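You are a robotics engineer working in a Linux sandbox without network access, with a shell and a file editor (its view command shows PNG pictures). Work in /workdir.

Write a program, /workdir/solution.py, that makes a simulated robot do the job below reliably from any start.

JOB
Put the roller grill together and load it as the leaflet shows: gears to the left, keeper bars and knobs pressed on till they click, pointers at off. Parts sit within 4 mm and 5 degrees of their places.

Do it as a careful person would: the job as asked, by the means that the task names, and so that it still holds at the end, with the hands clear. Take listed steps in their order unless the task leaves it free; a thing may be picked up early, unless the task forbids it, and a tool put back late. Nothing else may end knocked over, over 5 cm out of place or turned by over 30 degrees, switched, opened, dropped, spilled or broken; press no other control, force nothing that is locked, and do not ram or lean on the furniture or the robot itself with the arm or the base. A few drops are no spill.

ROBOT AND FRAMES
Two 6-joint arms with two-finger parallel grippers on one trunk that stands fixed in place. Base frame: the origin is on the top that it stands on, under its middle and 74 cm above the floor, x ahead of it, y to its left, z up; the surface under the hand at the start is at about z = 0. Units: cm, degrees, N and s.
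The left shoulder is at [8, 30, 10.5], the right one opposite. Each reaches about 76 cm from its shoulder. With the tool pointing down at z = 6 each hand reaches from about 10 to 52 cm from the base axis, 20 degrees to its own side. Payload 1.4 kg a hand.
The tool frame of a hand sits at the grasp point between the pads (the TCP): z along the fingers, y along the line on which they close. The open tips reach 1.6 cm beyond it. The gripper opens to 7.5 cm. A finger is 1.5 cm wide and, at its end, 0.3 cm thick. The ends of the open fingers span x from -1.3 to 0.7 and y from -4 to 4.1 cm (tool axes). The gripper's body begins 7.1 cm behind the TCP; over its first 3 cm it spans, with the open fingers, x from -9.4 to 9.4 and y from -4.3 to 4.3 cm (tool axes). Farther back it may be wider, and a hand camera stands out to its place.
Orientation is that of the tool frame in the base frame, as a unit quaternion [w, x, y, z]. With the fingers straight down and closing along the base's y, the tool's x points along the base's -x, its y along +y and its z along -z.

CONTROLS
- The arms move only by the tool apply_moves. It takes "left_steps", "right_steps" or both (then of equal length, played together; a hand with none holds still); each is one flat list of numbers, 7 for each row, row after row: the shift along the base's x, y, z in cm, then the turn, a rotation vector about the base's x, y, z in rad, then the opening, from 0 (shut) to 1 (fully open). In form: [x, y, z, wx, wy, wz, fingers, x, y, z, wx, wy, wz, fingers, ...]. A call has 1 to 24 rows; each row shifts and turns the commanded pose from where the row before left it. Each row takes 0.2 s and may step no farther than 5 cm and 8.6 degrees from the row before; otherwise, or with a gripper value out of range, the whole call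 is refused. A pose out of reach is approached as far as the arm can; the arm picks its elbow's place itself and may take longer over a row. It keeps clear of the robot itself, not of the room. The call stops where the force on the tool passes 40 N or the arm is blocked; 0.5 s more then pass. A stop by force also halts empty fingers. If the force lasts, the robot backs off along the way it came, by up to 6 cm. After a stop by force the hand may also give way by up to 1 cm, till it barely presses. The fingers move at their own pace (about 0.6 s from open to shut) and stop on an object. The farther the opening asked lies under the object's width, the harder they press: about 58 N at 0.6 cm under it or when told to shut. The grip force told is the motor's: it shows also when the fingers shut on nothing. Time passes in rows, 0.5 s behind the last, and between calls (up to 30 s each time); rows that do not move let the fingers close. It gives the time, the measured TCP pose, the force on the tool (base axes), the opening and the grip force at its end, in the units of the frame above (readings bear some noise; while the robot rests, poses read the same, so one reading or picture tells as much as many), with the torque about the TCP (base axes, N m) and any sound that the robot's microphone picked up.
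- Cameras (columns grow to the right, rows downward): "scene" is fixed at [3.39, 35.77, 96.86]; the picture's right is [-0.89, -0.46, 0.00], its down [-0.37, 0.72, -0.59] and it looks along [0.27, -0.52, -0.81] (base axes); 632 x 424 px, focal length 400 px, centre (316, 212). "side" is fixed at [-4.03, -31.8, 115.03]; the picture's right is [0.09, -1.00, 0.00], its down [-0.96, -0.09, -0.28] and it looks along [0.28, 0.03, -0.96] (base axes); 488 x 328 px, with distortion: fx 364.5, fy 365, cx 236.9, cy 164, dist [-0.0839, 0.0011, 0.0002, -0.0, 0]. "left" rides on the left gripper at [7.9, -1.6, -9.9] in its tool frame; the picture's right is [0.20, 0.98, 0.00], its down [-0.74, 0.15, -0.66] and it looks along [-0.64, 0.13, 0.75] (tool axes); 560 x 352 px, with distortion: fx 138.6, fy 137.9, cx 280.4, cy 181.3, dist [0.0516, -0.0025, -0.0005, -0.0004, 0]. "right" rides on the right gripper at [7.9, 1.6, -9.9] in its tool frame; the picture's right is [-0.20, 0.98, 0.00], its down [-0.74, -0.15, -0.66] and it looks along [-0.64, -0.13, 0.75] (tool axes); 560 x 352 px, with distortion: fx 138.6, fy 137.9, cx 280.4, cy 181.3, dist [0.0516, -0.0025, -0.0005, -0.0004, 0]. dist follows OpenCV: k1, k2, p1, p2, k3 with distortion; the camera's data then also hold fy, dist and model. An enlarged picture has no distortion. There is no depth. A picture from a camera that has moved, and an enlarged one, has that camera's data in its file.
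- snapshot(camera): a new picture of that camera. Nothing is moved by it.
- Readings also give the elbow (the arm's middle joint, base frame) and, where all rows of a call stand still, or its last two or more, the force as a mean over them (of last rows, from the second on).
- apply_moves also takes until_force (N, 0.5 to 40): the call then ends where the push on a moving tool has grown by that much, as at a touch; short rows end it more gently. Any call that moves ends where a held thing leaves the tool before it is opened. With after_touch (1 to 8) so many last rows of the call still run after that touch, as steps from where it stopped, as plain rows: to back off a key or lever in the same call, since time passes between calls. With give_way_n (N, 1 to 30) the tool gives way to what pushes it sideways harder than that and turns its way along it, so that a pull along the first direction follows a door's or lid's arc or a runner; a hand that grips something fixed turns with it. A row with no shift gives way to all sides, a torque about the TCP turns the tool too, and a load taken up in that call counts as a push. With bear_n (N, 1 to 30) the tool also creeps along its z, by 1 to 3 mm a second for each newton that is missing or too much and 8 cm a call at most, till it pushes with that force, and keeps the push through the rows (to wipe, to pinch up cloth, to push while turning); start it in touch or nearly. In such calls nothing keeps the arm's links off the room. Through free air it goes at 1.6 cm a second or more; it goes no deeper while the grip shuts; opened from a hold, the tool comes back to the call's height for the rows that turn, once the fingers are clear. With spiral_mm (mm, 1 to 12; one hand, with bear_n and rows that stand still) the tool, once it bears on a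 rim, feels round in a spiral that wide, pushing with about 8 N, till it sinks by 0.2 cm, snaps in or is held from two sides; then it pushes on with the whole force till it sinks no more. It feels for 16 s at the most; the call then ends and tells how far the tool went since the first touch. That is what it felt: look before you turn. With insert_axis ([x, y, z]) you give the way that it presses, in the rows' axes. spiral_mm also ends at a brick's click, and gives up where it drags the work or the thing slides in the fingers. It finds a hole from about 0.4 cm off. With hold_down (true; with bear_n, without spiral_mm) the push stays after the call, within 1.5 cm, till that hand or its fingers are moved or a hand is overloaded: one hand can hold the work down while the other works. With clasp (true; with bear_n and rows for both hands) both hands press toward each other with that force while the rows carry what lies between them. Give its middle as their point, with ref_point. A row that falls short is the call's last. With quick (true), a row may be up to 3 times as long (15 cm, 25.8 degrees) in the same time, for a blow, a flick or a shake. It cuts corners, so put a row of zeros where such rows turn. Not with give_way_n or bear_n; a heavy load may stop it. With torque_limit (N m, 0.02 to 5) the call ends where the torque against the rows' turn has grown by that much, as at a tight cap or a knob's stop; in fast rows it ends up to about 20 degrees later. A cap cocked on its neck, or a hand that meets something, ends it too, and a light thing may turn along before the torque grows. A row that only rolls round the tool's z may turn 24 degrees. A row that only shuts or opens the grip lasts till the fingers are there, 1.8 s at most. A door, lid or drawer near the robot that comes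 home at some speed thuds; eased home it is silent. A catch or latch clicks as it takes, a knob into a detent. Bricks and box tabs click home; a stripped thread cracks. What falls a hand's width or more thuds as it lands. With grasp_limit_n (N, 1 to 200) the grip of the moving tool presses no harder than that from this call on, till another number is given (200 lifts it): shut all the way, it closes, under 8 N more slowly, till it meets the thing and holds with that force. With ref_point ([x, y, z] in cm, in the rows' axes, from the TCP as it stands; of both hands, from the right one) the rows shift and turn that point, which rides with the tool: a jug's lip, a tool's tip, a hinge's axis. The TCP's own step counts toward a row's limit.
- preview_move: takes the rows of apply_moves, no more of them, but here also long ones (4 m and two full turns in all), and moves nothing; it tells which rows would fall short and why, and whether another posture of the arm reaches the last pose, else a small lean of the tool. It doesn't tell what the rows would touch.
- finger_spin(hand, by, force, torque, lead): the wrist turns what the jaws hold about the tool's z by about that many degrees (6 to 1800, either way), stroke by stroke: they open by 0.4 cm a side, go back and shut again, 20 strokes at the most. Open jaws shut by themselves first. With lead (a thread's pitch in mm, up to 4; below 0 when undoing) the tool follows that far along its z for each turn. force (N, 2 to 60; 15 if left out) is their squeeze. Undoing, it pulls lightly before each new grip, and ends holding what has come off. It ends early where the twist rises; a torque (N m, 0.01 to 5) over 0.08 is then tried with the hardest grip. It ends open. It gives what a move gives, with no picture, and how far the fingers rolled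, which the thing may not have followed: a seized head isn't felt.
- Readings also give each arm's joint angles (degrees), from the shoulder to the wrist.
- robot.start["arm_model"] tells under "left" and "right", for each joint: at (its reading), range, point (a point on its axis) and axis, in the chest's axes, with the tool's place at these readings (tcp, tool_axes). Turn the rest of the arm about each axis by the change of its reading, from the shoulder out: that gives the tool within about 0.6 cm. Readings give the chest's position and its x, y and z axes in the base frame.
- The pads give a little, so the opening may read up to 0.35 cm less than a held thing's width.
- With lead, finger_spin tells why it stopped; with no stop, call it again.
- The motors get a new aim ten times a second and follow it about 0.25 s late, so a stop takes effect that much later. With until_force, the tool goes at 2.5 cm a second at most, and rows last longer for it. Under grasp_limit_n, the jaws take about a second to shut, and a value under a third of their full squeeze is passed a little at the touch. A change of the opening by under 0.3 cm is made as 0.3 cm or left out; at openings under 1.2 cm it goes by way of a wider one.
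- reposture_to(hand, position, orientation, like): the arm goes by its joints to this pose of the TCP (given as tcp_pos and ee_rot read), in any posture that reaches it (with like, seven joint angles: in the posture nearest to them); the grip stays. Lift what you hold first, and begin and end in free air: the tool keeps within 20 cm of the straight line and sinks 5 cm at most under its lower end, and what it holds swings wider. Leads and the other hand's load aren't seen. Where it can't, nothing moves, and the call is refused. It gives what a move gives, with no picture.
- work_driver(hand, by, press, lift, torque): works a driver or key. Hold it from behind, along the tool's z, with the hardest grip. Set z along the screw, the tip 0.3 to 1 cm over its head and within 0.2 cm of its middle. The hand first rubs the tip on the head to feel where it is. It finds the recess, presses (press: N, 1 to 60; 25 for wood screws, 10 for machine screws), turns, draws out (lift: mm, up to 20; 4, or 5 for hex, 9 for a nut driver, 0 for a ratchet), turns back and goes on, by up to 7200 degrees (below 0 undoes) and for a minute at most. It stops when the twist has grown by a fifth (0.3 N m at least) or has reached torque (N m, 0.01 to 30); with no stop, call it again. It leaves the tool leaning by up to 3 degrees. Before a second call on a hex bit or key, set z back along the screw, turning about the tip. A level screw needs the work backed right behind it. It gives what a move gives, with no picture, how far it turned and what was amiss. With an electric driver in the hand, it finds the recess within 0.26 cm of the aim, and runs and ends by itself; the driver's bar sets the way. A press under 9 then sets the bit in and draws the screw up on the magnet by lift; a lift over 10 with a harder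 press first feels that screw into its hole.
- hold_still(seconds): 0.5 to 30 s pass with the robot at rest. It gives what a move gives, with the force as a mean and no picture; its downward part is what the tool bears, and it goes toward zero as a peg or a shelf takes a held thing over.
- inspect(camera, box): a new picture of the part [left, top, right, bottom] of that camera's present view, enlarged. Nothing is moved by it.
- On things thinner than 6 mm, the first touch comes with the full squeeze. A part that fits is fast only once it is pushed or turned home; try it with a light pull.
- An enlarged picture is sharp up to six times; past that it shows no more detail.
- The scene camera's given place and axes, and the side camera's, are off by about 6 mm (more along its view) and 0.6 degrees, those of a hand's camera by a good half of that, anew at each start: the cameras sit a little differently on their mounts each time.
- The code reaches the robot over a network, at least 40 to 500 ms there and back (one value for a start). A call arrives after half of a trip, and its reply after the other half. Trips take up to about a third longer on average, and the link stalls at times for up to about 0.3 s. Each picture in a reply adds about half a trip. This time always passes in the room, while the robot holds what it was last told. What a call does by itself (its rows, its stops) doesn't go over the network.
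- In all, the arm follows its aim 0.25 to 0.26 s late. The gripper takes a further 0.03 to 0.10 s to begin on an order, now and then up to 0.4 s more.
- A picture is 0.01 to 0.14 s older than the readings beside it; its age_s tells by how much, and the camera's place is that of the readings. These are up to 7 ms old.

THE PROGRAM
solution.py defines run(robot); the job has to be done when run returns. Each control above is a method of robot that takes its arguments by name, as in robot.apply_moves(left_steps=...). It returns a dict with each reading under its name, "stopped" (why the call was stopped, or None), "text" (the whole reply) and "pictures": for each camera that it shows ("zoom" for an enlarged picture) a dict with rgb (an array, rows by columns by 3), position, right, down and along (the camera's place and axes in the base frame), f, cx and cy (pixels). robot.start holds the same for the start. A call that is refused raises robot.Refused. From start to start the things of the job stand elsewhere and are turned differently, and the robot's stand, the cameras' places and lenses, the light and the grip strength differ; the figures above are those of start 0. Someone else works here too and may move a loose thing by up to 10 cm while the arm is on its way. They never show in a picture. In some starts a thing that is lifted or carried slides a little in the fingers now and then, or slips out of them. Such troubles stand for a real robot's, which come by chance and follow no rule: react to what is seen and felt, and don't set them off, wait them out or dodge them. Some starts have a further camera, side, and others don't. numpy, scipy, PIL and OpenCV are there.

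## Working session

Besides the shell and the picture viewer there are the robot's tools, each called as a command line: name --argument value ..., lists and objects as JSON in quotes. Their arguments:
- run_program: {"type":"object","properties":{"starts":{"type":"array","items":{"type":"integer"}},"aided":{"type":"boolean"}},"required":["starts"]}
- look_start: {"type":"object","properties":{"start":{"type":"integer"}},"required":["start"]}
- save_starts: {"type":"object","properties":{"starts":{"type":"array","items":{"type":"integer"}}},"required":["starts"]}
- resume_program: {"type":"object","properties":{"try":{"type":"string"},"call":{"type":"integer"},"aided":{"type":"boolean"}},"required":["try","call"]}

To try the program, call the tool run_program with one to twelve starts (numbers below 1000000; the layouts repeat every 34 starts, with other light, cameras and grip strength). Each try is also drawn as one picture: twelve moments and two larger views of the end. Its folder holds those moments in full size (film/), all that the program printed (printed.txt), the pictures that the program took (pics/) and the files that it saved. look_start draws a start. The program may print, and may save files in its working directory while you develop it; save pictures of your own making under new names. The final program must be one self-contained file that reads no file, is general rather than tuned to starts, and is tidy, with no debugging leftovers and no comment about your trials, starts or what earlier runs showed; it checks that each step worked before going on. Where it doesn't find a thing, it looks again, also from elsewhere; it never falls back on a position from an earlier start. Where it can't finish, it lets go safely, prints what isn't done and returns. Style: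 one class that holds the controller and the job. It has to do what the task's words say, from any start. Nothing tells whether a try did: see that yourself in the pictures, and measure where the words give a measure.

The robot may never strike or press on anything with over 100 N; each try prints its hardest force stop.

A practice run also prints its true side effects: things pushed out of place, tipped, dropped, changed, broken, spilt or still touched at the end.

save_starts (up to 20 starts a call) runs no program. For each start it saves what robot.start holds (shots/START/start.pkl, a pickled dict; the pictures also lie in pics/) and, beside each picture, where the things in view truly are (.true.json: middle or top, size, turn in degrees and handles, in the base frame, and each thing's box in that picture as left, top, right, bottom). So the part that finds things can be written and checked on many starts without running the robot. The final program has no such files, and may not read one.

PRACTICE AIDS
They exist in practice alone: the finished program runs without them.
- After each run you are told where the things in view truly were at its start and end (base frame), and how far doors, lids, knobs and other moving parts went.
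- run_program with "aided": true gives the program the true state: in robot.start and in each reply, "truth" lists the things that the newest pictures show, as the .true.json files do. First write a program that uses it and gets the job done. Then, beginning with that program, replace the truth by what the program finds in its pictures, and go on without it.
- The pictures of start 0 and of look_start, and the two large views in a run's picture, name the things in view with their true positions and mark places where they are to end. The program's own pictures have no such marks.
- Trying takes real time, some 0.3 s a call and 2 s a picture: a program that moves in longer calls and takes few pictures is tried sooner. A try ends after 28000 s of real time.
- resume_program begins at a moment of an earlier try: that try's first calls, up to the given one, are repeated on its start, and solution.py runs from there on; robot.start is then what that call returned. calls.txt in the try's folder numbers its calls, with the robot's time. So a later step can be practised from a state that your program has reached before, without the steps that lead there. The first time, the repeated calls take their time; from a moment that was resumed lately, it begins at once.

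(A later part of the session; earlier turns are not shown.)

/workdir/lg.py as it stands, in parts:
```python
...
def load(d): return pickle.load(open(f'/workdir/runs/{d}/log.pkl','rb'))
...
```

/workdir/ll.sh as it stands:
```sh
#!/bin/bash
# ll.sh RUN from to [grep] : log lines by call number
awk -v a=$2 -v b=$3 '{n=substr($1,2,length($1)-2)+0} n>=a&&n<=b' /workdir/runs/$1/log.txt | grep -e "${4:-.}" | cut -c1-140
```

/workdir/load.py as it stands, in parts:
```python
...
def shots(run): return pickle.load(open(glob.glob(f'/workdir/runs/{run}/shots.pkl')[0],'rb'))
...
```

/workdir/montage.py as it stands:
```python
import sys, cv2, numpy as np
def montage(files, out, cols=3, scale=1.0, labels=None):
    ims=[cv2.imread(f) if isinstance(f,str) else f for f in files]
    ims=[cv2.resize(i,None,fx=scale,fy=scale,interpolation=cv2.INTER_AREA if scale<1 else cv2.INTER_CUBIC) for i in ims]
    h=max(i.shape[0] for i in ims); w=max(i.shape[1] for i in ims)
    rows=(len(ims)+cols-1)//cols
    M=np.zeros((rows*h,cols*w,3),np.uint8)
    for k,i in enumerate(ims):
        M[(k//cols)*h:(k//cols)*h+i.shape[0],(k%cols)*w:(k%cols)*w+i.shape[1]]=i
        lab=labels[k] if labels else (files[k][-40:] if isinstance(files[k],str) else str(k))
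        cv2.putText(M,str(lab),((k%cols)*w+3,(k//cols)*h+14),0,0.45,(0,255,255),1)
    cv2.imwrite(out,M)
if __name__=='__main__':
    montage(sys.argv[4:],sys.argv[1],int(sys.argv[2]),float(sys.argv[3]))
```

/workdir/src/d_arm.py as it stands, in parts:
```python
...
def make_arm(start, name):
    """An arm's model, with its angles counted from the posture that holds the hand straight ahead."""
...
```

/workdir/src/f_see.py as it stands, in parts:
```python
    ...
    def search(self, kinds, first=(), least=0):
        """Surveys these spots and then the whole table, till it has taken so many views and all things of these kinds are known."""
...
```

run_program --starts '[12,14,15,16,18,19,20,21,22,23,24,25]'

```text
start 12: the program ran to its end; ended at 1129 s after 760 calls; force stops 0; side effects: none; picture: runs/031_start12/film.png
truly, at the start (base frame, cm): roller grill middle [35.0, -3.9, 5.6], turned -94.0 degrees; drip pan middle [32.7, -33.1, 1.2], turned 89.0 degrees; steel roller middle [18.8, 31.4, 1.4], turned 72.0 degrees; steel roller middle [27.8, 27.4, 2.7], turned -104.0 degrees; steel roller middle [32.4, 26.3, 2.7], turned -104.0 degrees; steel roller middle [37.1, 25.2, 2.7], turned -104.0 degrees; steel roller middle [41.8, 24.0, 2.7], turned -104.0 degrees; bratwurst middle [55.7, -27.9, 2.1], turned 1.0 degrees; bratwurst middle [52.4, -50.3, 1.1], turned 11.0 degrees; bratwurst middle [55.9, -36.7, 2.1], turned 1.0 degrees; bratwurst middle [56.0, -41.1, 2.1], turned 1.0 degrees; keeper bar middle [30.1, -46.5, 0.7], turned -89.0 degrees; dial knob middle [52.4, 25.8, 1.0], turned 159.0 degrees; keeper bar middle [30.3, -55.6, 0.7], turned -72.0 degrees; dial knob middle [64.0, 29.6, 1.0], turned 35.0 degrees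; roller rest middle [32.4, 26.3, 1.4], turned -104.0 degrees
truly, at the end (base frame, cm): roller grill middle [35.0, -3.9, 5.6], turned -94.0 degrees; drip pan middle [34.0, -7.7, 2.4], turned -94.0 degrees; steel roller middle [31.1, -7.6, 7.8], turned -94.0 degrees; steel roller middle [38.3, -8.0, 7.8], turned -94.0 degrees; steel roller middle [41.9, -8.4, 7.8], turned -94.0 degrees; steel roller middle [34.7, -7.9, 7.8], turned -94.0 degrees; steel roller middle [27.5, -7.4, 7.8], turned -94.0 degrees; bratwurst middle [29.3, -7.5, 9.3], turned 86.0 degrees; bratwurst middle [40.1, -8.1, 9.3], turned 86.0 degrees; bratwurst middle [36.5, -8.1, 9.4], turned 86.0 degrees; bratwurst middle [32.9, -7.6, 9.4], turned 86.0 degrees; keeper bar middle [35.4, 2.5, 10.7], turned -94.0 degrees; dial knob middle [41.1, 6.7, 11.0], turned -94.0 degrees; keeper bar middle [34.0, -18.0, 10.7], turned -94.0 degrees; dial knob middle [31.5, 7.3, 11.0], turned -94.0 degrees; roller rest middle [32.4, 26.3, 1.4], turned -104.0 degrees

start 14: the program ran to its end; ended at 1391 s after 714 calls; force stops 0; side effects: none; picture: runs/031_start14/film.png
truly, at the start (base frame, cm): roller grill middle [38.4, 22.6, 5.6], turned -91.0 degrees; drip pan middle [19.6, -6.1, 1.2], turned 89.0 degrees; steel roller middle [18.8, 46.1, 1.4], turned -113.0 degrees; steel roller middle [31.4, 53.5, 2.7], turned -94.0 degrees; steel roller middle [36.2, 53.2, 2.7], turned -94.0 degrees; steel roller middle [41.0, 52.8, 2.7], turned -94.0 degrees; steel roller middle [45.8, 52.5, 2.7], turned -94.0 degrees; bratwurst middle [37.8, -2.4, 1.1], turned 75.0 degrees; bratwurst middle [52.5, -8.3, 2.1], turned 0.0 degrees; bratwurst middle [33.1, -25.5, 1.1], turned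 164.0 degrees; bratwurst middle [54.7, -24.6, 1.1], turned 160.0 degrees; keeper bar middle [32.5, -19.8, 0.7], turned -90.0 degrees; dial knob middle [56.9, 47.6, 1.0], turned 150.0 degrees; keeper bar middle [25.4, -35.0, 0.7], turned 102.0 degrees; dial knob middle [61.3, 54.8, 1.0], turned -56.0 degrees; roller rest middle [36.2, 53.2, 1.4], turned -94.0 degrees
truly, at the end (base frame, cm): roller grill middle [38.4, 22.6, 5.6], turned -91.0 degrees; drip pan middle [37.8, 18.7, 2.4], turned -91.0 degrees; steel roller middle [45.6, 18.7, 7.8], turned -91.0 degrees; steel roller middle [42.0, 18.8, 7.8], turned -91.0 degrees; steel roller middle [38.4, 19.0, 7.8], turned -91.0 degrees; steel roller middle [34.8, 19.0, 7.8], turned -91.0 degrees; steel roller middle [31.2, 19.0, 7.8], turned -91.0 degrees; bratwurst middle [37.8, -2.4, 1.1], turned 75.0 degrees; bratwurst middle [52.5, -8.3, 2.1], turned 0.0 degrees; bratwurst middle [33.6, -23.8, 1.1], turned 164.0 degrees; bratwurst middle [54.7, -24.6, 1.1], turned 160.0 degrees; keeper bar middle [38.5, 29.1, 10.7], turned -91.0 degrees; dial knob middle [56.9, 47.6, 1.0], turned 150.0 degrees; keeper bar middle [31.6, -31.7, 0.8], turned 60.0 degrees; dial knob middle [61.3, 54.8, 1.0], turned -56.0 degrees; roller rest middle [36.0, 53.2, 1.4], turned -94.0 degrees
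Stopped: no hand can get the keeper bar to its place. Not in place: 1 x keeper bar, 2 x knob, 4 x bratwurst.

start 15: the program ran to its end; ended at 1861 s after 694 calls; force stops 0; side effects: none; picture: runs/031_start15/film.png
truly, at the start (base frame, cm): roller grill middle [37.6, -20.4, 5.6], turned -87.0 degrees; drip pan middle [31.6, -46.8, 1.2], turned -90.0 degrees; steel roller middle [19.0, 12.6, 2.7], turned -89.0 degrees; steel roller middle [23.8, 12.7, 2.7], turned -89.0 degrees; steel roller middle [28.6, 12.7, 2.7], turned -89.0 degrees; steel roller middle [33.4, 12.8, 2.7], turned -89.0 degrees; steel roller middle [38.2, 12.9, 2.7], turned -89.0 degrees; bratwurst middle [52.9, -42.8, 2.1], turned 26.0 degrees; bratwurst middle [54.9, -46.7, 2.1], turned 26.0 degrees; bratwurst middle [25.4, -73.5, 1.1], turned -22.0 degrees; bratwurst middle [54.1, -63.8, 1.1], turned 161.0 degrees; keeper bar middle [32.5, -59.8, 0.7], turned -90.0 degrees; dial knob middle [47.4, 18.5, 1.0], turned -58.0 degrees; keeper bar middle [27.4, -64.5, 0.7], turned -97.0 degrees; dial knob middle [60.3, 19.0, 1.0], turned 140.0 degrees; roller rest middle [28.6, 12.7, 1.4], turned -89.0 degrees
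truly, at the end (base frame, cm): roller grill middle [37.6, -20.4, 5.6], turned -87.0 degrees; drip pan middle [34.2, -59.6, 2.6], turned -113.0 degrees; steel roller middle [19.0, 12.6, 2.7], turned -89.0 degrees; steel roller middle [23.8, 12.7, 2.7], turned -89.0 degrees; steel roller middle [28.6, 12.7, 2.7], turned -89.0 degrees; steel roller middle [33.4, 12.8, 2.7], turned -89.0 degrees; steel roller middle [38.2, 12.9, 2.7], turned -89.0 degrees; bratwurst middle [52.9, -42.8, 2.1], turned 26.0 degrees; bratwurst middle [54.9, -46.7, 2.1], turned 26.0 degrees; bratwurst middle [25.4, -73.5, 1.1], turned -22.0 degrees; bratwurst middle [54.1, -63.8, 1.1], turned 161.0 degrees; keeper bar middle [32.5, -59.8, 0.7], turned -90.0 degrees; dial knob middle [47.4, 18.5, 1.0], turned -58.0 degrees; keeper bar middle [27.3, -64.7, 0.7], turned -96.0 degrees; dial knob middle [60.3, 19.0, 1.0], turned 140.0 degrees; sausage board middle [55.8, -48.7, 1.1], turned 26.0 degrees
Stopped: the drip pan isn't where it was seen. Not in place: 1 x drip pan, 5 x roller, 2 x keeper bar, 2 x knob, 4 x bratwurst.

start 16: the program ran to its end; ended at 673 s after 399 calls; force stops 0; side effects: grill roller is still touched; picture: runs/031_start16/film.png
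truly, at the start (base frame, cm): roller grill middle [36.7, 0.6, 5.6], turned -84.0 degrees; drip pan middle [28.8, -27.1, 1.2], turned -92.0 degrees; steel roller middle [17.7, 24.3, 1.4], turned 93.0 degrees; steel roller middle [30.3, 30.1, 2.7], turned -84.0 degrees; steel roller middle [35.0, 30.6, 2.7], turned -84.0 degrees; steel roller middle [39.8, 31.2, 2.7], turned -84.0 degrees; steel roller middle [44.6, 31.7, 2.7], turned -84.0 degrees; bratwurst middle [50.9, -22.5, 2.1], turned 3.0 degrees; bratwurst middle [51.2, -26.9, 2.1], turned 3.0 degrees; bratwurst middle [51.4, -31.3, 2.1], turned 3.0 degrees; bratwurst middle [53.0, -47.6, 1.1], turned 140.0 degrees; keeper bar middle [28.9, -41.4, 0.7], turned -86.0 degrees; dial knob middle [54.6, 28.7, 1.0], turned -90.0 degrees; keeper bar middle [32.8, -47.8, 0.7], turned 77.0 degrees; dial knob middle [56.9, 36.0, 1.0], turned 87.0 degrees; roller rest middle [35.0, 30.6, 1.4], turned -84.0 degrees
truly, at the end (base frame, cm): roller grill middle [36.7, 0.6, 5.6], turned -84.0 degrees; drip pan middle [36.0, -3.3, 2.4], turned -84.0 degrees; steel roller middle [17.7, 24.3, 1.4], turned 93.0 degrees; steel roller middle [30.3, 30.1, 2.7], turned -84.0 degrees; steel roller middle [44.2, -2.7, 8.5], turned -84.0 degrees; steel roller middle [39.8, 31.2, 2.7], turned -84.0 degrees; steel roller middle [44.6, 31.7, 2.7], turned -84.0 degrees; bratwurst middle [50.9, -22.5, 2.1], turned 3.0 degrees; bratwurst middle [51.2, -26.9, 2.1], turned 3.0 degrees; bratwurst middle [51.4, -31.3, 2.1], turned 3.0 degrees; bratwurst middle [53.0, -47.6, 1.1], turned 140.0 degrees; keeper bar middle [28.9, -41.4, 0.7], turned -86.0 degrees; dial knob middle [54.6, 28.7, 1.0], turned -90.0 degrees; keeper bar middle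 [32.8, -47.8, 0.7], turned 77.0 degrees; dial knob middle [56.9, 36.0, 1.0], turned 87.0 degrees; leaflet middle [61.0, 4.3, 13.3], turned -91.0 degrees
Stopped: there is no free way for the left arm. Not in place: 5 x roller, 2 x keeper bar, 2 x knob, 4 x bratwurst.

start 18: the program ran to its end; ended at 2111 s after 964 calls; force stops 0; side effects: none; picture: runs/031_start18/film.png
truly, at the start (base frame, cm): roller grill middle [34.1, 11.1, 5.6], turned -99.0 degrees; drip pan middle [30.0, -16.5, 1.2], turned -88.0 degrees; steel roller middle [17.3, 44.7, 1.7], turned -52.0 degrees; steel roller middle [29.4, 41.6, 2.7], turned -84.0 degrees; steel roller middle [34.2, 42.1, 2.7], turned -84.0 degrees; steel roller middle [38.9, 42.6, 2.7], turned -84.0 degrees; steel roller middle [43.7, 43.1, 2.7], turned -84.0 degrees; bratwurst middle [43.0, -12.6, 1.1], turned 75.0 degrees; bratwurst middle [61.6, -17.2, 1.7], turned -2.0 degrees; bratwurst middle [56.3, -32.7, 1.1], turned -2.0 degrees; bratwurst middle [54.3, -26.1, 2.1], turned 3.0 degrees; keeper bar middle [36.1, -33.9, 0.7], turned -87.0 degrees; dial knob middle [54.8, 40.5, 1.0], turned 69.0 degrees; keeper bar middle [44.4, -41.0, 0.7], turned -105.0 degrees; dial knob middle [52.3, 46.4, 1.0], turned 114.0 degrees; sausage board middle [53.9, -19.5, 1.1], turned 3.0 degrees
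truly, at the end (base frame, cm): roller grill middle [34.1, 11.1, 5.6], turned -99.0 degrees; drip pan middle [32.6, 7.5, 2.4], turned -99.0 degrees; steel roller middle [40.6, 6.3, 7.8], turned -99.0 degrees; steel roller middle [26.4, 8.5, 7.8], turned -99.0 degrees; steel roller middle [29.9, 8.1, 7.8], turned -99.0 degrees; steel roller middle [37.0, 6.8, 7.8], turned -99.0 degrees; steel roller middle [33.5, 7.4, 7.8], turned -99.0 degrees; bratwurst middle [45.8, -13.2, 1.1], turned 78.0 degrees; bratwurst middle [61.6, -17.2, 1.7], turned -2.0 degrees; bratwurst middle [56.3, -32.7, 1.1], turned -2.0 degrees; bratwurst middle [54.3, -26.1, 2.1], turned 3.0 degrees; keeper bar middle [21.8, -10.6, 0.7], turned -107.0 degrees; dial knob middle [54.8, 40.5, 1.0], turned 69.0 degrees; keeper bar middle [21.9, -10.3, 2.1], turned -128.0 degrees; dial knob middle [52.3, 46.4, 1.0], turned 114.0 degrees; roller rest middle [34.1, 42.1, 1.4], turned -84.0 degrees
Stopped: the keeper bar isn't where it was seen. Not in place: 2 x keeper bar, 2 x knob, 4 x bratwurst.

start 19: the program ran to its end; ended at 962 s after 650 calls; force stops 0; side effects: grill knob is still touched; picture: runs/031_start19/film.png
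truly, at the start (base frame, cm): roller grill middle [33.9, -9.7, 5.6], turned -97.0 degrees; drip pan middle [31.6, -36.8, 1.2], turned -90.0 degrees; steel roller middle [21.5, 20.3, 2.7], turned -78.0 degrees; steel roller middle [26.2, 21.3, 2.7], turned -78.0 degrees; steel roller middle [30.9, 22.3, 2.7], turned -78.0 degrees; steel roller middle [35.6, 23.3, 2.7], turned -78.0 degrees; steel roller middle [40.3, 24.3, 2.7], turned -78.0 degrees; bratwurst middle [54.5, -32.7, 2.1], turned -4.0 degrees; bratwurst middle [54.3, -37.1, 2.1], turned -4.0 degrees; bratwurst middle [54.0, -41.5, 2.1], turned -4.0 degrees; bratwurst middle [60.8, -53.1, 1.1], turned 2.0 degrees; keeper bar middle [24.1, -49.4, 0.7], turned -93.0 degrees; dial knob middle [51.6, 22.6, 1.0], turned -122.0 degrees; keeper bar middle [34.2, -59.1, 0.7], turned -75.0 degrees; dial knob middle [65.1, 28.7, 1.0], turned 63.0 degrees; roller rest middle [30.9, 22.3, 1.4], turned -78.0 degrees
truly, at the end (base frame, cm): roller grill middle [33.9, -9.7, 5.6], turned -97.0 degrees; drip pan middle [32.8, -13.4, 2.4], turned -97.0 degrees; steel roller middle [40.6, -14.4, 7.8], turned -97.0 degrees; steel roller middle [37.1, -13.9, 7.8], turned -97.0 degrees; steel roller middle [29.9, -13.2, 7.8], turned -97.0 degrees; steel roller middle [26.3, -12.8, 7.8], turned -97.0 degrees; steel roller middle [33.5, -13.6, 7.8], turned -97.0 degrees; bratwurst middle [54.5, -32.7, 2.1], turned -4.0 degrees; bratwurst middle [54.3, -37.1, 2.1], turned -4.0 degrees; bratwurst middle [54.0, -41.5, 2.1], turned -4.0 degrees; bratwurst middle [60.8, -53.1, 1.1], turned 2.0 degrees; keeper bar middle [34.7, -3.2, 10.7], turned -97.0 degrees; dial knob middle [40.6, 0.6, 11.0], turned -97.0 degrees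; keeper bar middle [32.2, -23.7, 10.7], turned -97.0 degrees; dial knob middle [20.6, 58.0, 22.6], turned 93.0 degrees; roller rest middle [31.2, 22.4, 1.4], turned -78.0 degrees
Stopped: there is no room to lay the knob down. Not in place: 1 x knob, 4 x bratwurst.

start 20: the program ran to its end; ended at 956 s after 700 calls; force stops 0; side effects: none; picture: runs/031_start20/film.png
truly, at the start (base frame, cm): roller grill middle [32.9, -19.6, 5.6], turned -94.0 degrees; drip pan middle [31.6, -46.8, 1.2], turned -90.0 degrees; steel roller middle [16.0, 14.5, 1.4], turned -129.0 degrees; steel roller middle [29.5, 12.0, 2.7], turned -79.0 degrees; steel roller middle [34.2, 12.9, 2.7], turned -79.0 degrees; steel roller middle [39.0, 13.8, 2.7], turned -79.0 degrees; steel roller middle [43.7, 14.7, 2.7], turned -79.0 degrees; bratwurst middle [53.2, -46.5, 2.1], turned 0.0 degrees; bratwurst middle [53.2, -50.9, 2.1], turned 0.0 degrees; bratwurst middle [39.7, -73.7, 1.1], turned 6.0 degrees; bratwurst middle [55.5, -66.2, 1.4], turned -64.0 degrees; keeper bar middle [29.6, -61.0, 0.7], turned -97.0 degrees; dial knob middle [56.0, 13.7, 1.0], turned -58.0 degrees; keeper bar middle [33.4, -65.8, 0.7], turned -91.0 degrees; dial knob middle [64.0, 17.4, 1.0], turned 96.0 degrees; roller rest middle [34.2, 12.9, 1.4], turned -79.0 degrees
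truly, at the end (base frame, cm): roller grill middle [32.9, -19.6, 5.6], turned -94.0 degrees; drip pan middle [31.8, -23.3, 2.4], turned -95.0 degrees; steel roller middle [39.9, -24.0, 7.8], turned -94.0 degrees; steel roller middle [36.3, -23.6, 7.8], turned -94.0 degrees; steel roller middle [32.7, -23.4, 7.8], turned -94.0 degrees; steel roller middle [29.1, -22.9, 7.8], turned -94.0 degrees; steel roller middle [25.5, -22.8, 7.8], turned -94.0 degrees; bratwurst middle [38.0, -23.9, 9.3], turned 86.0 degrees; bratwurst middle [34.4, -23.7, 9.4], turned 86.0 degrees; bratwurst middle [30.8, -23.4, 9.3], turned 86.0 degrees; bratwurst middle [27.2, -23.0, 9.4], turned 86.0 degrees; keeper bar middle [33.4, -13.1, 10.7], turned -94.0 degrees; dial knob middle [39.2, -9.1, 11.0], turned -96.0 degrees; keeper bar middle [31.9, -33.7, 10.7], turned -94.0 degrees; dial knob middle [29.6, -8.3, 11.0], turned -94.0 degrees; sausage board middle [53.1, -53.1, 1.1], turned 0.0 degrees

start 21: the program ran to its end; ended at 1186 s after 755 calls; force stops 0; side effects: none; picture: runs/031_start21/film.png
truly, at the start (base frame, cm): roller grill middle [37.9, -7.6, 5.6], turned -92.0 degrees; drip pan middle [30.9, -36.5, 1.2], turned 89.0 degrees; steel roller middle [16.9, 17.4, 1.4], turned -91.0 degrees; steel roller middle [22.7, 18.4, 1.4], turned -85.0 degrees; steel roller middle [36.7, 23.0, 2.7], turned -91.0 degrees; steel roller middle [41.5, 22.9, 2.7], turned -91.0 degrees; steel roller middle [46.3, 22.8, 2.7], turned -91.0 degrees; bratwurst middle [52.5, -33.9, 2.1], turned 0.0 degrees; bratwurst middle [36.1, -62.9, 1.1], turned -125.0 degrees; bratwurst middle [52.5, -42.7, 2.1], turned 0.0 degrees; bratwurst middle [57.3, -56.7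, 1.1], turned 180.0 degrees; keeper bar middle [30.9, -49.6, 0.7], turned -92.0 degrees; dial knob middle [60.2, 21.0, 1.0], turned -107.0 degrees; keeper bar middle [28.7, -54.1, 0.7], turned -91.0 degrees; dial knob middle [56.5, 26.8, 1.0], turned -77.0 degrees; roller rest middle [36.7, 23.0, 1.4], turned -91.0 degrees
truly, at the end (base frame, cm): roller grill middle [37.9, -7.6, 5.6], turned -92.0 degrees; drip pan middle [37.0, -11.4, 2.4], turned -92.0 degrees; steel roller middle [45.0, -11.7, 7.8], turned -92.0 degrees; steel roller middle [41.4, -11.5, 7.8], turned -92.0 degrees; steel roller middle [37.7, -11.5, 7.8], turned -92.0 degrees; steel roller middle [34.2, -11.2, 7.8], turned -92.0 degrees; steel roller middle [30.5, -11.1, 7.8], turned -92.0 degrees; bratwurst middle [36.0, -11.5, 9.4], turned 88.0 degrees; bratwurst middle [43.2, -11.7, 9.3], turned 88.0 degrees; bratwurst middle [39.6, -11.7, 9.3], turned 88.0 degrees; bratwurst middle [32.4, -11.3, 9.3], turned -92.0 degrees; keeper bar middle [38.2, -1.1, 10.7], turned -92.0 degrees; dial knob middle [34.2, 3.6, 11.0], turned -92.0 degrees; keeper bar middle [37.4, -21.7, 10.7], turned -93.0 degrees; dial knob middle [43.8, 3.2, 11.0], turned -92.0 degrees; sausage board middle [52.5, -40.4, 1.1], turned 0.0 degrees

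start 22: the program ran to its end; ended at 1354 s after 786 calls; force stops 0; side effects: none; picture: runs/031_start22/film.png
truly, at the start (base frame, cm): roller grill middle [36.4, -7.1, 5.6], turned -90.0 degrees; drip pan middle [35.7, -34.9, 1.2], turned -85.0 degrees; steel roller middle [18.1, 20.2, 2.7], turned -78.0 degrees; steel roller middle [22.8, 21.2, 2.7], turned -78.0 degrees; steel roller middle [27.5, 22.2, 2.7], turned -78.0 degrees; steel roller middle [32.2, 23.2, 2.7], turned -78.0 degrees; steel roller middle [36.9, 24.2, 2.7], turned -78.0 degrees; bratwurst middle [55.6, -36.6, 2.1], turned 9.0 degrees; bratwurst middle [56.3, -41.0, 2.1], turned 9.0 degrees; bratwurst middle [57.0, -45.3, 2.1], turned 9.0 degrees; bratwurst middle [57.4, -55.9, 1.1], turned 175.0 degrees; keeper bar middle [26.4, -50.1, 0.7], turned -81.0 degrees; dial knob middle [50.2, 19.1, 1.0], turned 178.0 degrees; keeper bar middle [38.3, -58.8, 0.7], turned -81.0 degrees; dial knob middle [66.1, 26.3, 1.0], turned 25.0 degrees; roller rest middle [27.5, 22.2, 1.4], turned -78.0 degrees
truly, at the end (base frame, cm): roller grill middle [36.4, -7.1, 5.6], turned -90.0 degrees; drip pan middle [35.6, -10.8, 2.4], turned -90.0 degrees; steel roller middle [43.7, -10.8, 7.8], turned -90.0 degrees; steel roller middle [40.0, -10.9, 7.8], turned -90.0 degrees; steel roller middle [36.4, -11.1, 7.8], turned -90.0 degrees; steel roller middle [32.8, -11.1, 7.8], turned -90.0 degrees; steel roller middle [29.2, -11.1, 7.8], turned -90.0 degrees; bratwurst middle [34.6, -11.1, 9.3], turned 90.0 degrees; bratwurst middle [41.8, -11.0, 9.4], turned 90.0 degrees; bratwurst middle [38.2, -10.8, 9.3], turned 90.0 degrees; bratwurst middle [31.0, -11.1, 9.4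], turned -90.0 degrees; keeper bar middle [36.4, -0.6, 10.7], turned -90.0 degrees; dial knob middle [41.8, 3.9, 11.0], turned -90.0 degrees; keeper bar middle [36.4, -21.2, 10.7], turned -90.0 degrees; dial knob middle [32.2, 3.9, 11.0], turned -90.0 degrees; roller rest middle [27.6, 22.2, 1.4], turned -78.0 degrees

start 23: the program ran to its end; ended at 1129 s after 762 calls; force stops 0; side effects: none; picture: runs/031_start23/film.png
truly, at the start (base frame, cm): roller grill middle [31.8, -9.3, 5.6], turned -84.0 degrees; drip pan middle [27.7, -36.8, 1.2], turned -90.0 degrees; steel roller middle [18.8, 22.6, 1.4], turned -94.0 degrees; steel roller middle [30.7, 23.9, 2.7], turned -92.0 degrees; steel roller middle [35.5, 23.7, 2.7], turned -92.0 degrees; steel roller middle [40.3, 23.6, 2.7], turned -92.0 degrees; steel roller middle [45.1, 23.4, 2.7], turned -92.0 degrees; bratwurst middle [59.8, -32.8, 2.1], turned -2.0 degrees; bratwurst middle [59.6, -37.2, 2.1], turned -2.0 degrees; bratwurst middle [47.2, -59.2, 1.1], turned 159.0 degrees; bratwurst middle [59.3, -46.0, 2.1], turned -2.0 degrees; keeper bar middle [32.3, -49.0, 0.7], turned -90.0 degrees; dial knob middle [54.9, 23.3, 1.0], turned 158.0 degrees; keeper bar middle [26.7, -54.2, 0.7], turned 83.0 degrees; dial knob middle [51.6, 34.1, 1.0], turned 102.0 degrees; roller rest middle [35.5, 23.7, 1.4], turned -92.0 degrees
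truly, at the end (base frame, cm): roller grill middle [31.8, -9.3, 5.6], turned -84.0 degrees; drip pan middle [31.2, -13.1, 2.4], turned -83.0 degrees; steel roller middle [39.4, -12.4, 7.8], turned -84.0 degrees; steel roller middle [35.8, -12.7, 7.8], turned -84.0 degrees; steel roller middle [28.7, -13.5, 7.8], turned -84.0 degrees; steel roller middle [32.2, -13.3, 7.8], turned -84.0 degrees; steel roller middle [25.0, -13.8, 7.8], turned -84.0 degrees; bratwurst middle [26.9, -13.8, 9.3], turned 96.0 degrees; bratwurst middle [34.0, -13.0, 9.4], turned 96.0 degrees; bratwurst middle [37.6, -12.6, 9.3], turned -84.0 degrees; bratwurst middle [30.4, -13.2, 9.4], turned 96.0 degrees; keeper bar middle [31.1, -2.9, 10.7], turned -84.0 degrees; dial knob middle [26.4, 1.1, 11.0], turned -84.0 degrees; keeper bar middle [33.3, -23.4, 10.7], turned 96.0 degrees; dial knob middle [36.0, 2.2, 11.0], turned -84.0 degrees; roller rest middle [35.5, 23.7, 1.4], turned -92.0 degrees

start 24: the program ran to its end; ended at 1180 s after 689 calls; force stops 0; side effects: none; picture: runs/031_start24/film.png
truly, at the start (base frame, cm): roller grill middle [36.7, -9.0, 5.6], turned -94.0 degrees; drip pan middle [31.6, -38.4, 1.2], turned -96.0 degrees; steel roller middle [18.9, 16.2, 1.4], turned 78.0 degrees; steel roller middle [31.7, 20.0, 2.7], turned -90.0 degrees; steel roller middle [36.5, 20.0, 2.7], turned -90.0 degrees; steel roller middle [41.3, 20.0, 2.7], turned -90.0 degrees; steel roller middle [46.1, 20.0, 2.7], turned -90.0 degrees; bratwurst middle [52.2, -32.5, 2.1], turned -2.0 degrees; bratwurst middle [52.1, -36.9, 2.1], turned -2.0 degrees; bratwurst middle [52.5, -55.7, 1.1], turned -16.0 degrees; bratwurst middle [51.8, -45.7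, 2.1], turned -2.0 degrees; keeper bar middle [30.9, -54.6, 0.7], turned 95.0 degrees; dial knob middle [54.5, 22.2, 1.0], turned -114.0 degrees; keeper bar middle [26.4, -62.6, 0.7], turned -85.0 degrees; dial knob middle [55.5, 33.6, 1.0], turned -13.0 degrees; roller rest middle [36.5, 20.0, 1.4], turned -90.0 degrees
truly, at the end (base frame, cm): roller grill middle [36.7, -9.0, 5.6], turned -94.0 degrees; drip pan middle [35.7, -12.7, 2.4], turned -94.0 degrees; steel roller middle [29.3, -12.3, 7.8], turned -94.0 degrees; steel roller middle [43.7, -13.3, 7.8], turned -94.0 degrees; steel roller middle [40.1, -13.0, 7.8], turned -94.0 degrees; steel roller middle [36.5, -12.8, 7.8], turned -94.0 degrees; steel roller middle [32.9, -12.8, 7.8], turned -94.0 degrees; bratwurst middle [34.7, -12.8, 9.3], turned 86.0 degrees; bratwurst middle [41.9, -13.3, 9.3], turned 86.0 degrees; bratwurst middle [31.1, -12.5, 9.4], turned 86.0 degrees; bratwurst middle [38.3, -12.9, 9.4], turned 86.0 degrees; keeper bar middle [37.1, -2.5, 10.7], turned 86.0 degrees; dial knob middle [33.3, 2.2, 11.0], turned -94.0 degrees; keeper bar middle [35.8, -23.1, 10.7], turned -94.0 degrees; dial knob middle [42.8, 1.6, 11.0], turned -94.0 degrees; sausage board middle [52.0, -39.3, 1.1], turned -2.0 degrees

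start 25: the program ran to its end; ended at 991 s after 696 calls; force stops 0; side effects: none; picture: runs/031_start25/film.png
truly, at the start (base frame, cm): roller grill middle [32.2, -19.6, 5.6], turned -87.0 degrees; drip pan middle [29.9, -47.3, 1.2], turned -95.0 degrees; steel roller middle [16.5, 13.9, 1.4], turned 67.0 degrees; steel roller middle [29.2, 9.4, 2.7], turned -85.0 degrees; steel roller middle [34.0, 9.8, 2.7], turned -85.0 degrees; steel roller middle [38.8, 10.2, 2.7], turned -85.0 degrees; steel roller middle [43.6, 10.6, 2.7], turned -85.0 degrees; bratwurst middle [54.1, -44.5, 2.1], turned -10.0 degrees; bratwurst middle [53.4, -48.9, 2.1], turned -10.0 degrees; bratwurst middle [52.7, -53.2, 2.1], turned -10.0 degrees; bratwurst middle [51.2, -62.5, 1.5], turned 55.0 degrees; keeper bar middle [27.0, -62.6, 0.7], turned -91.0 degrees; dial knob middle [60.4, 13.8, 1.0], turned 157.0 degrees; keeper bar middle [17.8, -66.9, 0.7], turned -87.0 degrees; dial knob middle [51.2, 27.0, 1.0], turned 27.0 degrees; roller rest middle [34.0, 9.8, 1.4], turned -85.0 degrees
truly, at the end (base frame, cm): roller grill middle [32.2, -19.6, 5.6], turned -87.0 degrees; drip pan middle [31.6, -23.5, 2.4], turned -87.0 degrees; steel roller middle [39.6, -23.0, 7.8], turned -87.0 degrees; steel roller middle [36.0, -23.2, 7.8], turned -86.0 degrees; steel roller middle [32.4, -23.3, 7.8], turned -87.0 degrees; steel roller middle [28.8, -23.5, 7.8], turned -86.0 degrees; steel roller middle [25.2, -23.7, 7.8], turned -87.0 degrees; bratwurst middle [37.8, -23.1, 9.3], turned 94.0 degrees; bratwurst middle [34.2, -23.2, 9.4], turned 94.0 degrees; bratwurst middle [30.6, -23.5, 9.3], turned 93.0 degrees; bratwurst middle [27.0, -23.7, 9.3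], turned -87.0 degrees; keeper bar middle [31.8, -13.1, 10.7], turned -87.0 degrees; dial knob middle [27.3, -8.9, 11.0], turned -87.0 degrees; keeper bar middle [33.0, -33.7, 10.7], turned -87.0 degrees; dial knob middle [36.9, -8.3, 11.0], turned -86.0 degrees; sausage board middle [53.0, -51.2, 1.1], turned -10.0 degrees
```

```bash
cd /workdir; for r in 14 16 19; do echo "== $r"; grep -h "SETBACK\|STOP\|NOTALL\|pop" runs/031_start$r/log.txt | cut -c1-130 | head -24; done
```

```text
== 14
[388] SETBACK in bring : the keeper bar isn't where it was seen @ fetch approach sight_loose sight_loose
[467] STOP stopped in row 8 (right hand): the held thing left the tool; the commanded pose is now the measured one
[467] SETBACK in bring : the keeper bar slipped out of the fingers @ fetch lay_down hover travel drive send
[512] SETBACK in bring : no hand can get the keeper bar to its place @ fetch approach plan plan
[518] SETBACK in bring : no hand can get the keeper bar to its place @ fetch approach plan plan
[555] SETBACK in bring : no hand can get the keeper bar to its place @ fetch approach plan plan
[595] SETBACK in bring : no hand can get the keeper bar to its place @ fetch approach plan plan
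[636] SETBACK in bring : no hand can get the keeper bar to its place @ fetch approach plan plan
[670] SETBACK in bring : no hand can get the keeper bar to its place @ fetch approach plan plan
== 16
[95] STOP stopped in row 7 (right hand): the held thing left the tool; the commanded pose is now the measured one
[95] SETBACK in bring : the drip pan slipped out of the fingers @ fetch lift drive send
[119] SETBACK in bring : the drip pan isn't where it was seen @ fetch grasp sight_loose sight_loose
[354] SETBACK in mount : the roller can't be lined up @ mount present line_up
[390] SETBACK in mount : the left arm is at the end of its reach @ mount present line_up guide steer steer slide
[392] NOTALLOWED
[393] NOTALLOWED
[394] NOTALLOWED
[395] NOTALLOWED
[396] NOTALLOWED
[397] NOTALLOWED
[397] SETBACK in look_from_above : there is no free way for the left arm @ park travel
[397] SETBACK in bring : there is no free way for the left arm @ find_grill find_grill look_near look_from_above park travel
[399] SETBACK in withdraw : the left arm met something @ lift drive
[399] SETBACK in recover : there is no free way for the left arm @ lay_aside lay_down hover travel
[399] SETBACK in lay_aside : there is no free way for the left arm @ lay_down hover travel
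[399] SETBACK in park : there is no free way for the left arm @ travel
== 19
[533] SETBACK in bring : the knob isn't where it was seen @ fetch grasp sight_loose sight_loose
[609] SETBACK in mount : the knob didn't click @ mount press
[635] SETBACK in mount : the knob doesn't lie in the fingers as it should @ mount present line_up sight_seat sight_seat sight_load
[642] SETBACK in mount : the hand can't get the knob to its place @ mount present
[646] SETBACK in bring : the hand can't get the knob to its place @ mount mount present
[646] SETBACK in recover : there is no room to lay the knob down @ lay_aside
[646] SETBACK in lay_aside : there is no room to lay the knob down @ 
```

```bash
cd /workdir && ./ll.sh 031_start16 300 399 | cut -c1-110 | awk 'NR<=75'
```

```text
[300]   steer 2/0.13 [0.13 -0.05 -0.77 -1.9 0.9 0.1] z 11.41 F [3 -3 1]
[304]   steer 4/0.09 [-0.32 -0.37 -1 -1.4 1 -0] z 11.43 F [1 -2 -0]
[305]  v61 roller 0.77/0.62 [0.01 -0.02 0 -0.1 -0 0.5]
[305]  v61 roller 0.77/0.61 [0.01 -0.02 0 -0.1 0 0.5]
[305]  v61 grill 0.77/0.19 [-0.05 0.14 0.07 -0 0 0]
[305]  seat [-0.26 -0.52 3.09 -0 1.2 -0.1]
[307]   steer 2/0.13 [-0.16 -0.16 -0.59 -1.1 1.3 -0] z 11.37 F [1 -3 -1]
[311]   steer 4/0.09 [-0.26 -0.23 -1.27 -0.5 1.4 -0.1] z 11.22 F [-0 -2 -2]
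[312]  v62 roller 0.78/0.60 [0 -0.03 -0 -0.1 -0.2 0.4]
[312]  v62 roller 0.78/0.60 [-0 -0.02 -0 -0.1 -0.1 0.4]
[312]  v62 grill 0.79/0.18 [-0.03 0 -0.05 0.1 0.1 -0]
[312]  seat [-0.25 -0.23 2.94 -0 1.3 -0.2]
[314]   steer 2/0.13 [-0.12 -0.09 -0.6 -0.5 1.2 0.2] z 11.23 F [0 -0 -0]
[318]   steer 4/0.09 [-0.17 -0.18 -1.07 -0.5 0.9 0.3] z 11.37 F [-0 -1 -2]
[319]  v63 roller 0.78/0.60 [0 -0.03 -0.01 -0.1 -0.1 0.3]
[319]  v63 grill 0.78/0.19 [0.12 -0.07 0.07 -0.1 -0.2 -0]
[319]  seat [-0.26 -0.13 3 -0 1.1 0.3]
[321]   steer 2/0.13 [-0.2 -0.02 -0.61 -0.4 1.2 0.1] z 11.32 F [0 -2 -1]
[325]   steer 4/0.09 [-0.34 -0.1 -1.12 -0.4 1.2 0.4] z 11.36 F [-0 -0 -1]
[326]  v64 roller 0.78/0.60 [0 -0.02 -0.01 -0.1 -0.1 0.3]
[326]  v64 roller 0.78/0.60 [0 -0.02 -0.02 -0.1 -0.1 0.3]
[326]  v64 grill 0.78/0.19 [-0.05 0.01 -0.01 0 -0 0.1]
[326]  seat [-0.26 -0.12 3.03 -0 1.2 0.3]
[328]   steer 2/0.13 [-0.08 -0.12 -0.62 -0.6 1 0.3] z 11.30 F [1 -1 -1]
[332]   steer 4/0.09 [-0.19 -0.14 -1.12 -0.5 0.9 0.2] z 11.35 F [-2 0 -3]
[333]  v65 roller 0.77/0.61 [0 -0.03 -0.02 -0.1 -0.1 0.2]
[333]  v65 roller 0.77/0.60 [0 -0.02 -0.02 -0.1 -0.1 0.2]
[333]  v65 grill 0.79/0.19 [0.06 -0.05 -0.05 -0.1 -0.1 -0]
[333]  seat [-0.24 -0.11 3.07 -0 1 0.1]
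[335]   steer 2/0.13 [-0.09 -0.1 -0.56 -0.6 0.8 0.3] z 11.34 F [-0 0 -1]
[339]   steer 4/0.09 [-0.17 -0.13 -0.97 -0.5 0.7 0.2] z 11.48 F [-0 -0 -1]
[340]  v66 roller 0.77/0.61 [0 -0.02 -0.01 -0.1 -0 0.2]
[340]  v66 roller 0.77/0.61 [0 -0.02 -0.01 -0.1 -0 0.2]
[340]  v66 grill 0.78/0.19 [0.06 -0.04 0.06 -0 -0.1 -0.2]
[340]  seat [-0.24 -0.08 3.13 -0 0.8 0.5]
[342]   steer 2/0.13 [-0.13 -0.04 -0.6 -0.6 1 -0.2] z 11.38 F [-1 0 -1]
[346]   steer 4/0.09 [-0.23 -0.09 -1.02 -0.6 0.6 0.6] z 11.46 F [0 0 -2]
[347]  v67 roller 0.78/0.61 [-0 -0.04 -0 -0.1 -0.1 0.2]
[347]  v67 roller 0.78/0.60 [-0 -0.04 0.01 -0.1 -0.1 0.2]
[347]  v67 grill 0.79/0.19 [-0.03 0.04 -0.02 0 -0 0.2]
[347]  seat [-0.17 -0.15 3.15 -0 0.6 0.4]
[349]   steer 2/0.13 [-0.14 -0.01 -0.48 -0.5 0.8 0.3] z 11.48 F [1 0 -2]
[353]   steer 4/0.09 [-0.2 -0.1 -0.99 -0.5 0.8 -0] z 11.48 F [-0 -0 -3]
[354]  v68 roller 0.78/0.61 [-0 -0.02 -0.02 -0.1 -0 0.2]
[354]  v68 roller 0.77/0.61 [0 -0.02 -0.03 -0.1 -0 0.2]
[354]  v68 grill 0.80/0.19 [-0.04 0.03 -0.02 0 0 -0]
[354]  seat [-0.17 -0.11 3.17 -0 0.8 0]
[354] SETBACK in mount : the roller can't be lined up @ mount present line_up
[363]  v69 grill 0.78/0.82 [-0.12 -0.58 0.02 -0.4 0.2 -0]
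[363] GRILL moved [-0.07 -0.35 -0.03 0.5 0.4 0.3]
[363] MOUNT
[371]  v70 roller 0.55/0.65 [-0.01 0.02 -0.03 -0 -0.1 0.5]
[371]  v70 roller 0.81/0.66 [-0.01 -0.01 0.02 -0 -3.2 -0.4]
[371]  v70 grill 0.81/0.24 [-0.29 -0.09 -0.08 -0.1 0.1 0.2]
[371]  seat [0.75 0.08 7.62 0 -5.2 -0.8]
[375]   steer 4/0.25 [-0.55 -0.24 -1.96 -2.4 2.2 0.2] z 11.43 F [-2 2 -2]
[376]  v71 roller 0.75/0.61 [0.02 -0.03 0.12 0 1.1 0.2]
[376]  v71 roller 0.77/0.62 [0.01 -0.06 0.19 -0.1 0.9 0.2]
[376]  v71 grill 0.61/0.24 [0.3 -0.01 0.13 -0.2 -0.2 0]
[376]  seat [-0.78 -0.3 3.09 -0 3.5 0.2]
[378]   steer 2/0.13 [0.53 0.5 -0.34 -0.3 0.7 0.5] z 11.55 F [5 -4 1]
[382]   steer 4/0.09 [-0.13 -0.3 -1.57 -2.3 1.6 0] z 10.88 F [0 0 -2]
[383]  v72 roller 0.79/0.57 [-0.01 -0.02 0.04 -0 -0.5 -0]
[383]  v72 grill 0.75/0.22 [0.02 0.08 0.04 -0 0.1 -0.5]
[383]  seat [-0.24 -0.37 2.59 -0 1 0.5]
[385]   steer 2/0.13 [-0 0 -0.77 -2.3 1.2 0.3] z 10.63 F [-2 3 -1]
[387]   steer 2/0.13 [-0.06 -0.14 -1.29 -2.4 1.2 0.2] z 10.63 F [-1 2 -1]
[390] SETBACK in mount : the left arm is at the end of its reach @ mount present line_up guide steer steer sli
[392] TEXT left hand would fall short: row 1, 2, 3 (row 1: joint 4 at its end (1 is at the shoulder); short by
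[392] NOTALLOWED
[393] TEXT left hand would fall short: row 1, 2, 3 (row 1: joint 4 at its end (1 is at the shoulder); short by
[393] NOTALLOWED
[394] TEXT left hand would fall short: row 1, 2, 3 (row 1: joint 4 at its end (1 is at the shoulder); short by
[394] NOTALLOWED
[395] TEXT left hand would fall short: row 1, 2, 3 (row 1: joint 4 at its end (1 is at the shoulder); short by
```

```bash
cd /workdir && ./ll.sh 031_start16 262 299 | cut -c1-110; grep -h " cal " runs/031_start16/log.txt; grep -h "TEXT" runs/031_start16/log.txt | tail -2; python - <<'E'
from load import *
S=shots('031_start16')
st=pickle.load(open('shots/16/start.pkl','rb')); arm=make_arm(st,'left'); print(np.degrees(arm.limits))
for i in (58,59,60,61,66,70,71,72):
    s=S[i]; print(i,s['call'],s['arm'],np.degrees(s['readings']),s['hand'][:3,3],s['hand'][:3,2])
E
```

```text
[270]  v55 first [0.7, 0.7, 0.71, 0.69] [0.03 -0.19 0.48 -0 -0.2 -0.4]
[270] PLAN roller left 1.16 [34.9 30.5 2.7 -85]
[276]  v56 first [0.71, 0.7, 0.69, 0.67] [0.15 -0 0.09 -0 -0.1 -0.1]
[278]   steer 2/0.4 [0.23 -0.41 0.08 1.2 3.5 -2.6] z 6.88 F [-1 -0 1]
[279]  v57 roller 0.68/1.00 [-0.15 -0.01 -0.08 -0 -0.1 -0.2]
[282]   steer 3/0.2 [-0.67 -0.29 0.34 1 0.5 0.4] z 5.04 F [2 0 -0]
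[285]   steer 3/0.15 [-0.72 0.07 0.44 0.7 0.3 0.9] z 3.23 F [-2 -0 -1]
[286]   fingers 0.00 -> 2.51 55.20
[288]  v58 roller 0.66/0.64 [-0.07 -0.01 -0.12 -0.1 0.2 0.9]
[288] MOUNT
[293]  v59 roller 0.80/0.65 [0.01 -0.03 0.01 -0.1 -0.3 0.5]
[293]  v59 grill 0.81/0.25 [-0.38 0.17 0.03 -0.1 0 0.7]
[293]  seat [0.98 0.07 7.93 -0 2.1 -1.1]
[297]   steer 4/0.25 [-0.6 -1.02 -1.49 -4.1 3.3 -0.5] z 11.99 F [0 -1 0]
[298]  v60 roller 0.74/0.65 [-0.01 -0.01 -0.01 -0.1 -0.1 0.7]
[298]  v60 roller 0.74/0.65 [-0.01 -0.02 -0.01 -0.1 -0.1 0.6]
[298]  v60 grill 0.78/0.22 [0.31 -0.03 -0.06 -0.3 -0.3 -0.5]
[298]  seat [-0.92 -1.02 3.64 -0 3.7 0.2]
[53] cal [-0.29 0.9 -0.45 -0.6 -0.35 -3.88] [0.02 0.11 0.63] [-0.4 0.19 0.16]
[53] cal [0.02 0.52 -0.17 2.97 -3.9 -0.96] [-0.34 -0.08 -0.87] [0.26 0.36 -0.11]
[397] TEXT left hand would fall short: row 1, 2, 3, 4 (row 1: joint 4 at its end (1 is at the shoulder); short by 3.6 cm and 10.0 degrees; another posture of the
[398] TEXT left hand out of reach, : row 1 (row 1: joint 4 at its end (1 is at the shoulder); short by 1.9 cm and 3.0 degrees)
[[-173.  -88.  -62.  -88.  -88. -118.]
 [ 148.  118.   85.   88.   88.  118.]]
58 288 left [  4.7   6.3  21.3  64.2 -15.6  94.2] [34.59 32.08  6.06] [-0.01 -0.28 -0.96]
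59 293 left [-44.9  45.4 -56.8  79.3   4.7  48.7] [44.01 -2.27 16.33] [ 0.32 -0.21 -0.92]
60 298 left [-44.3  37.4 -33.4  66.6   3.6  48.2] [42.8  -0.82 11.99] [ 0.28 -0.19 -0.94]
61 305 left [-44.2  35.1 -27.5  59.4   3.6  48.5] [43.47 -1.33 11.43] [ 0.32 -0.24 -0.92]
66 340 left [-44.1  34.9 -27.   58.1   4.   48. ] [43.8  -1.42 11.48] [ 0.34 -0.24 -0.91]
70 371 left [-42.2  46.2 -58.3  81.2  -3.3  47. ] [43.66 -2.01 15.78] [ 0.22 -0.29 -0.93]
71 376 left [-42.2  51.4 -58.5  84.5  -1.2  46.7] [43.25 -0.82 11.43] [ 0.14 -0.17 -0.97]
72 383 left [-42.2  49.7 -54.   80.4  -2.6  46.5] [43.31 -1.44 10.88] [ 0.14 -0.2  -0.97]
```

```bash
cd /workdir && cat > t35.py <<'E'
import re,glob,numpy as np
for d in sorted(glob.glob('runs/03[01]_*')):
    arm=None; stops=[]; E={}
    for l in open(d+'/log.txt'):
        m=re.search(r'PLAN .*(left|right)',l)
        if m: arm=m[1]
        if 'STOP' in l: stops.append(re.search('(left|right) hand',l)[1][0]+l.split()[0])
        m=re.search(r'steer \d/0\.(09|2) \[(.*?)\]',l)
        if m: E.setdefault((len(stops),arm[0]),[]).append(np.linalg.norm(np.array(m[2].split(),float)[:3]))
    print(d[5:],stops,' '.join(f'{k[1]}{k[0]}:{np.median(v):.2f}({len(v)})' for k,v in sorted(E.items(),key=lambda kv:kv[0][::-1])))
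E
python t35.py
```

```text
030_start1 ['l[524]'] l0:0.09(16) l1:0.13(2) r0:0.10(14) r1:0.13(11)
030_start10 [] l0:0.10(31) r0:0.10(25)
030_start13 [] l0:0.08(17) r0:0.08(34)
030_start17 [] l0:0.08(19) r0:0.09(26)
030_start2 ['r[154]', 'r[741]'] l1:0.13(20) r0:0.07(1) r1:0.07(17) r2:0.09(12)
030_start3 [] l0:0.10(5) r0:0.09(57)
030_start5 ['r[696]'] l0:0.09(15) r0:0.08(29) r1:0.08(7)
030_start6 [] l0:0.12(10) r0:0.08(36)
030_start7 [] l0:0.10(18) r0:0.11(55)
030_start8 [] l0:0.11(25) r0:0.09(39)
031_start12 [] l0:0.09(26) r0:0.07(23)
031_start14 ['r[467]'] l0:0.07(21) r0:0.07(1)
031_start15 ['r[162]'] r0:0.15(1) r1:0.11(1)
031_start16 ['r[95]'] l1:1.11(10) r0:0.11(1) r1:0.12(15)
031_start18 [] l0:0.09(15) r0:0.08(10)
031_start19 [] l0:0.17(25) r0:0.06(13)
031_start20 [] l0:0.10(3) r0:0.08(37)
031_start21 [] l0:0.09(14) r0:0.09(33)
031_start22 [] l0:0.15(16) r0:0.10(27)
031_start23 [] l0:0.10(18) r0:0.09(33)
031_start24 [] l0:0.16(22) r0:0.08(23)
031_start25 [] l0:0.11(3) r0:0.12(35)
```

```bash
cd /workdir && grep -h SETTLE runs/0[23]*/log.txt | head -5; sed -n '93,97p' runs/031_start16/calls.txt | cut -c1-160; cat > solution.py <<'E'
import numpy as np
np.set_printoptions(precision=1,suppress=True)
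def run(robot):
    print('now ',robot.start['left_joint angles'])
    d=np.array([2.5,1,3,0.1,0.1,0.1]); q=[]
    for k in (1,-2,2):
        r=robot.apply_moves(left_steps=np.tile(np.r_[k*d/4,1],4).tolist()); q.append(r['left_joint angles'])
    print('mid ',np.mean(q[1:],0),'span',np.subtract(q[2],q[1]))
E
```

```text
[390] SETTLE [-0.1 0 0 0 0 0] time: 952.2|left_tcp_pos: [33.79, -0.63, 8.33]|left_ee_rot: [0.103, 0.732, 0.674
[352] SETTLE [0.4 -0.1 0 0.1 -0.6 0] time: 850.3|left_tcp_pos: [27.79, 45.76, 23.68]|left_ee_rot: [0.265, -0.268, 0.9
[319] SETTLE [0 0 0 0 0 0] time: 926.8|left_tcp_pos: [28.62, 45.67, 23.93]|left_ee_rot: [0.284, -0.304, 0.9
[399] SETTLE [0.1 -0.4 0.7 -0.4 0 0.1] time: 673.2|left_tcp_pos: [44.4, -1.44, 9.38]|left_ee_rot: [0.095, 0.701, 0.707,
[460] SETTLE [0 0 0 0 0 0] time: 620.5|left_tcp_pos: [39.58, -7.43, 11.44]|left_ee_rot: [0.232, 0.4, 0.879,
93 220.7 s apply_moves
94 221.9 s apply_moves
95 224.1 s apply_moves
96 225.1 s apply_moves
97 227.1 s apply_moves
```

resume_program --try "031_start16" --call 94

```text
start 16: the program ran to its end; ended at 227 s after 3 calls; force stops 0; side effects: grill pan is still touched; picture: runs/032_start16/film.png
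truly, at the start (base frame, cm): roller grill middle [36.7, 0.6, 5.6], turned -84.0 degrees; drip pan middle [28.8, -27.1, 1.2], turned -92.0 degrees; steel roller middle [17.7, 24.3, 1.4], turned 93.0 degrees; steel roller middle [30.3, 30.1, 2.7], turned -84.0 degrees; steel roller middle [35.0, 30.6, 2.7], turned -84.0 degrees; steel roller middle [39.8, 31.2, 2.7], turned -84.0 degrees; steel roller middle [44.6, 31.7, 2.7], turned -84.0 degrees; bratwurst middle [50.9, -22.5, 2.1], turned 3.0 degrees; bratwurst middle [51.2, -26.9, 2.1], turned 3.0 degrees; bratwurst middle [51.4, -31.3, 2.1], turned 3.0 degrees; bratwurst middle [53.0, -47.6, 1.1], turned 140.0 degrees; keeper bar middle [28.9, -41.4, 0.7], turned -86.0 degrees; dial knob middle [54.6, 28.7, 1.0], turned -90.0 degrees; keeper bar middle [32.8, -47.8, 0.7], turned 77.0 degrees; dial knob middle [56.9, 36.0, 1.0], turned 87.0 degrees; roller rest middle [35.0, 30.6, 1.4], turned -84.0 degrees
truly, at the end (base frame, cm): roller grill middle [36.7, 0.6, 5.6], turned -84.0 degrees; drip pan middle [29.0, -27.1, 1.3], turned -93.0 degrees; steel roller middle [17.7, 24.3, 1.4], turned 93.0 degrees; steel roller middle [30.3, 30.1, 2.7], turned -84.0 degrees; steel roller middle [35.0, 30.6, 2.7], turned -84.0 degrees; steel roller middle [39.8, 31.2, 2.7], turned -84.0 degrees; steel roller middle [44.6, 31.7, 2.7], turned -84.0 degrees; bratwurst middle [50.9, -22.5, 2.1], turned 3.0 degrees; bratwurst middle [51.2, -26.9, 2.1], turned 3.0 degrees; bratwurst middle [51.4, -31.3, 2.1], turned 3.0 degrees; bratwurst middle [53.0, -47.6, 1.1], turned 140.0 degrees; keeper bar middle [28.9, -41.4, 0.7], turned -86.0 degrees; dial knob middle [54.6, 28.7, 1.0], turned -90.0 degrees; keeper bar middle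 [32.8, -47.8, 0.7], turned 77.0 degrees; dial knob middle [56.9, 36.0, 1.0], turned 87.0 degrees; sausage board middle [51.3, -29.1, 1.1], turned 3.0 degrees
now  [-65.6, -8.9, 0.0, 90.8, 65.0, 90.4, -4.8]
mid  [-66.2  -6.2   0.   88.6  65.   91.7  -6.2] span [ 19.1   5.2   0.  -15.6   1.5  24.3  14.2]
```

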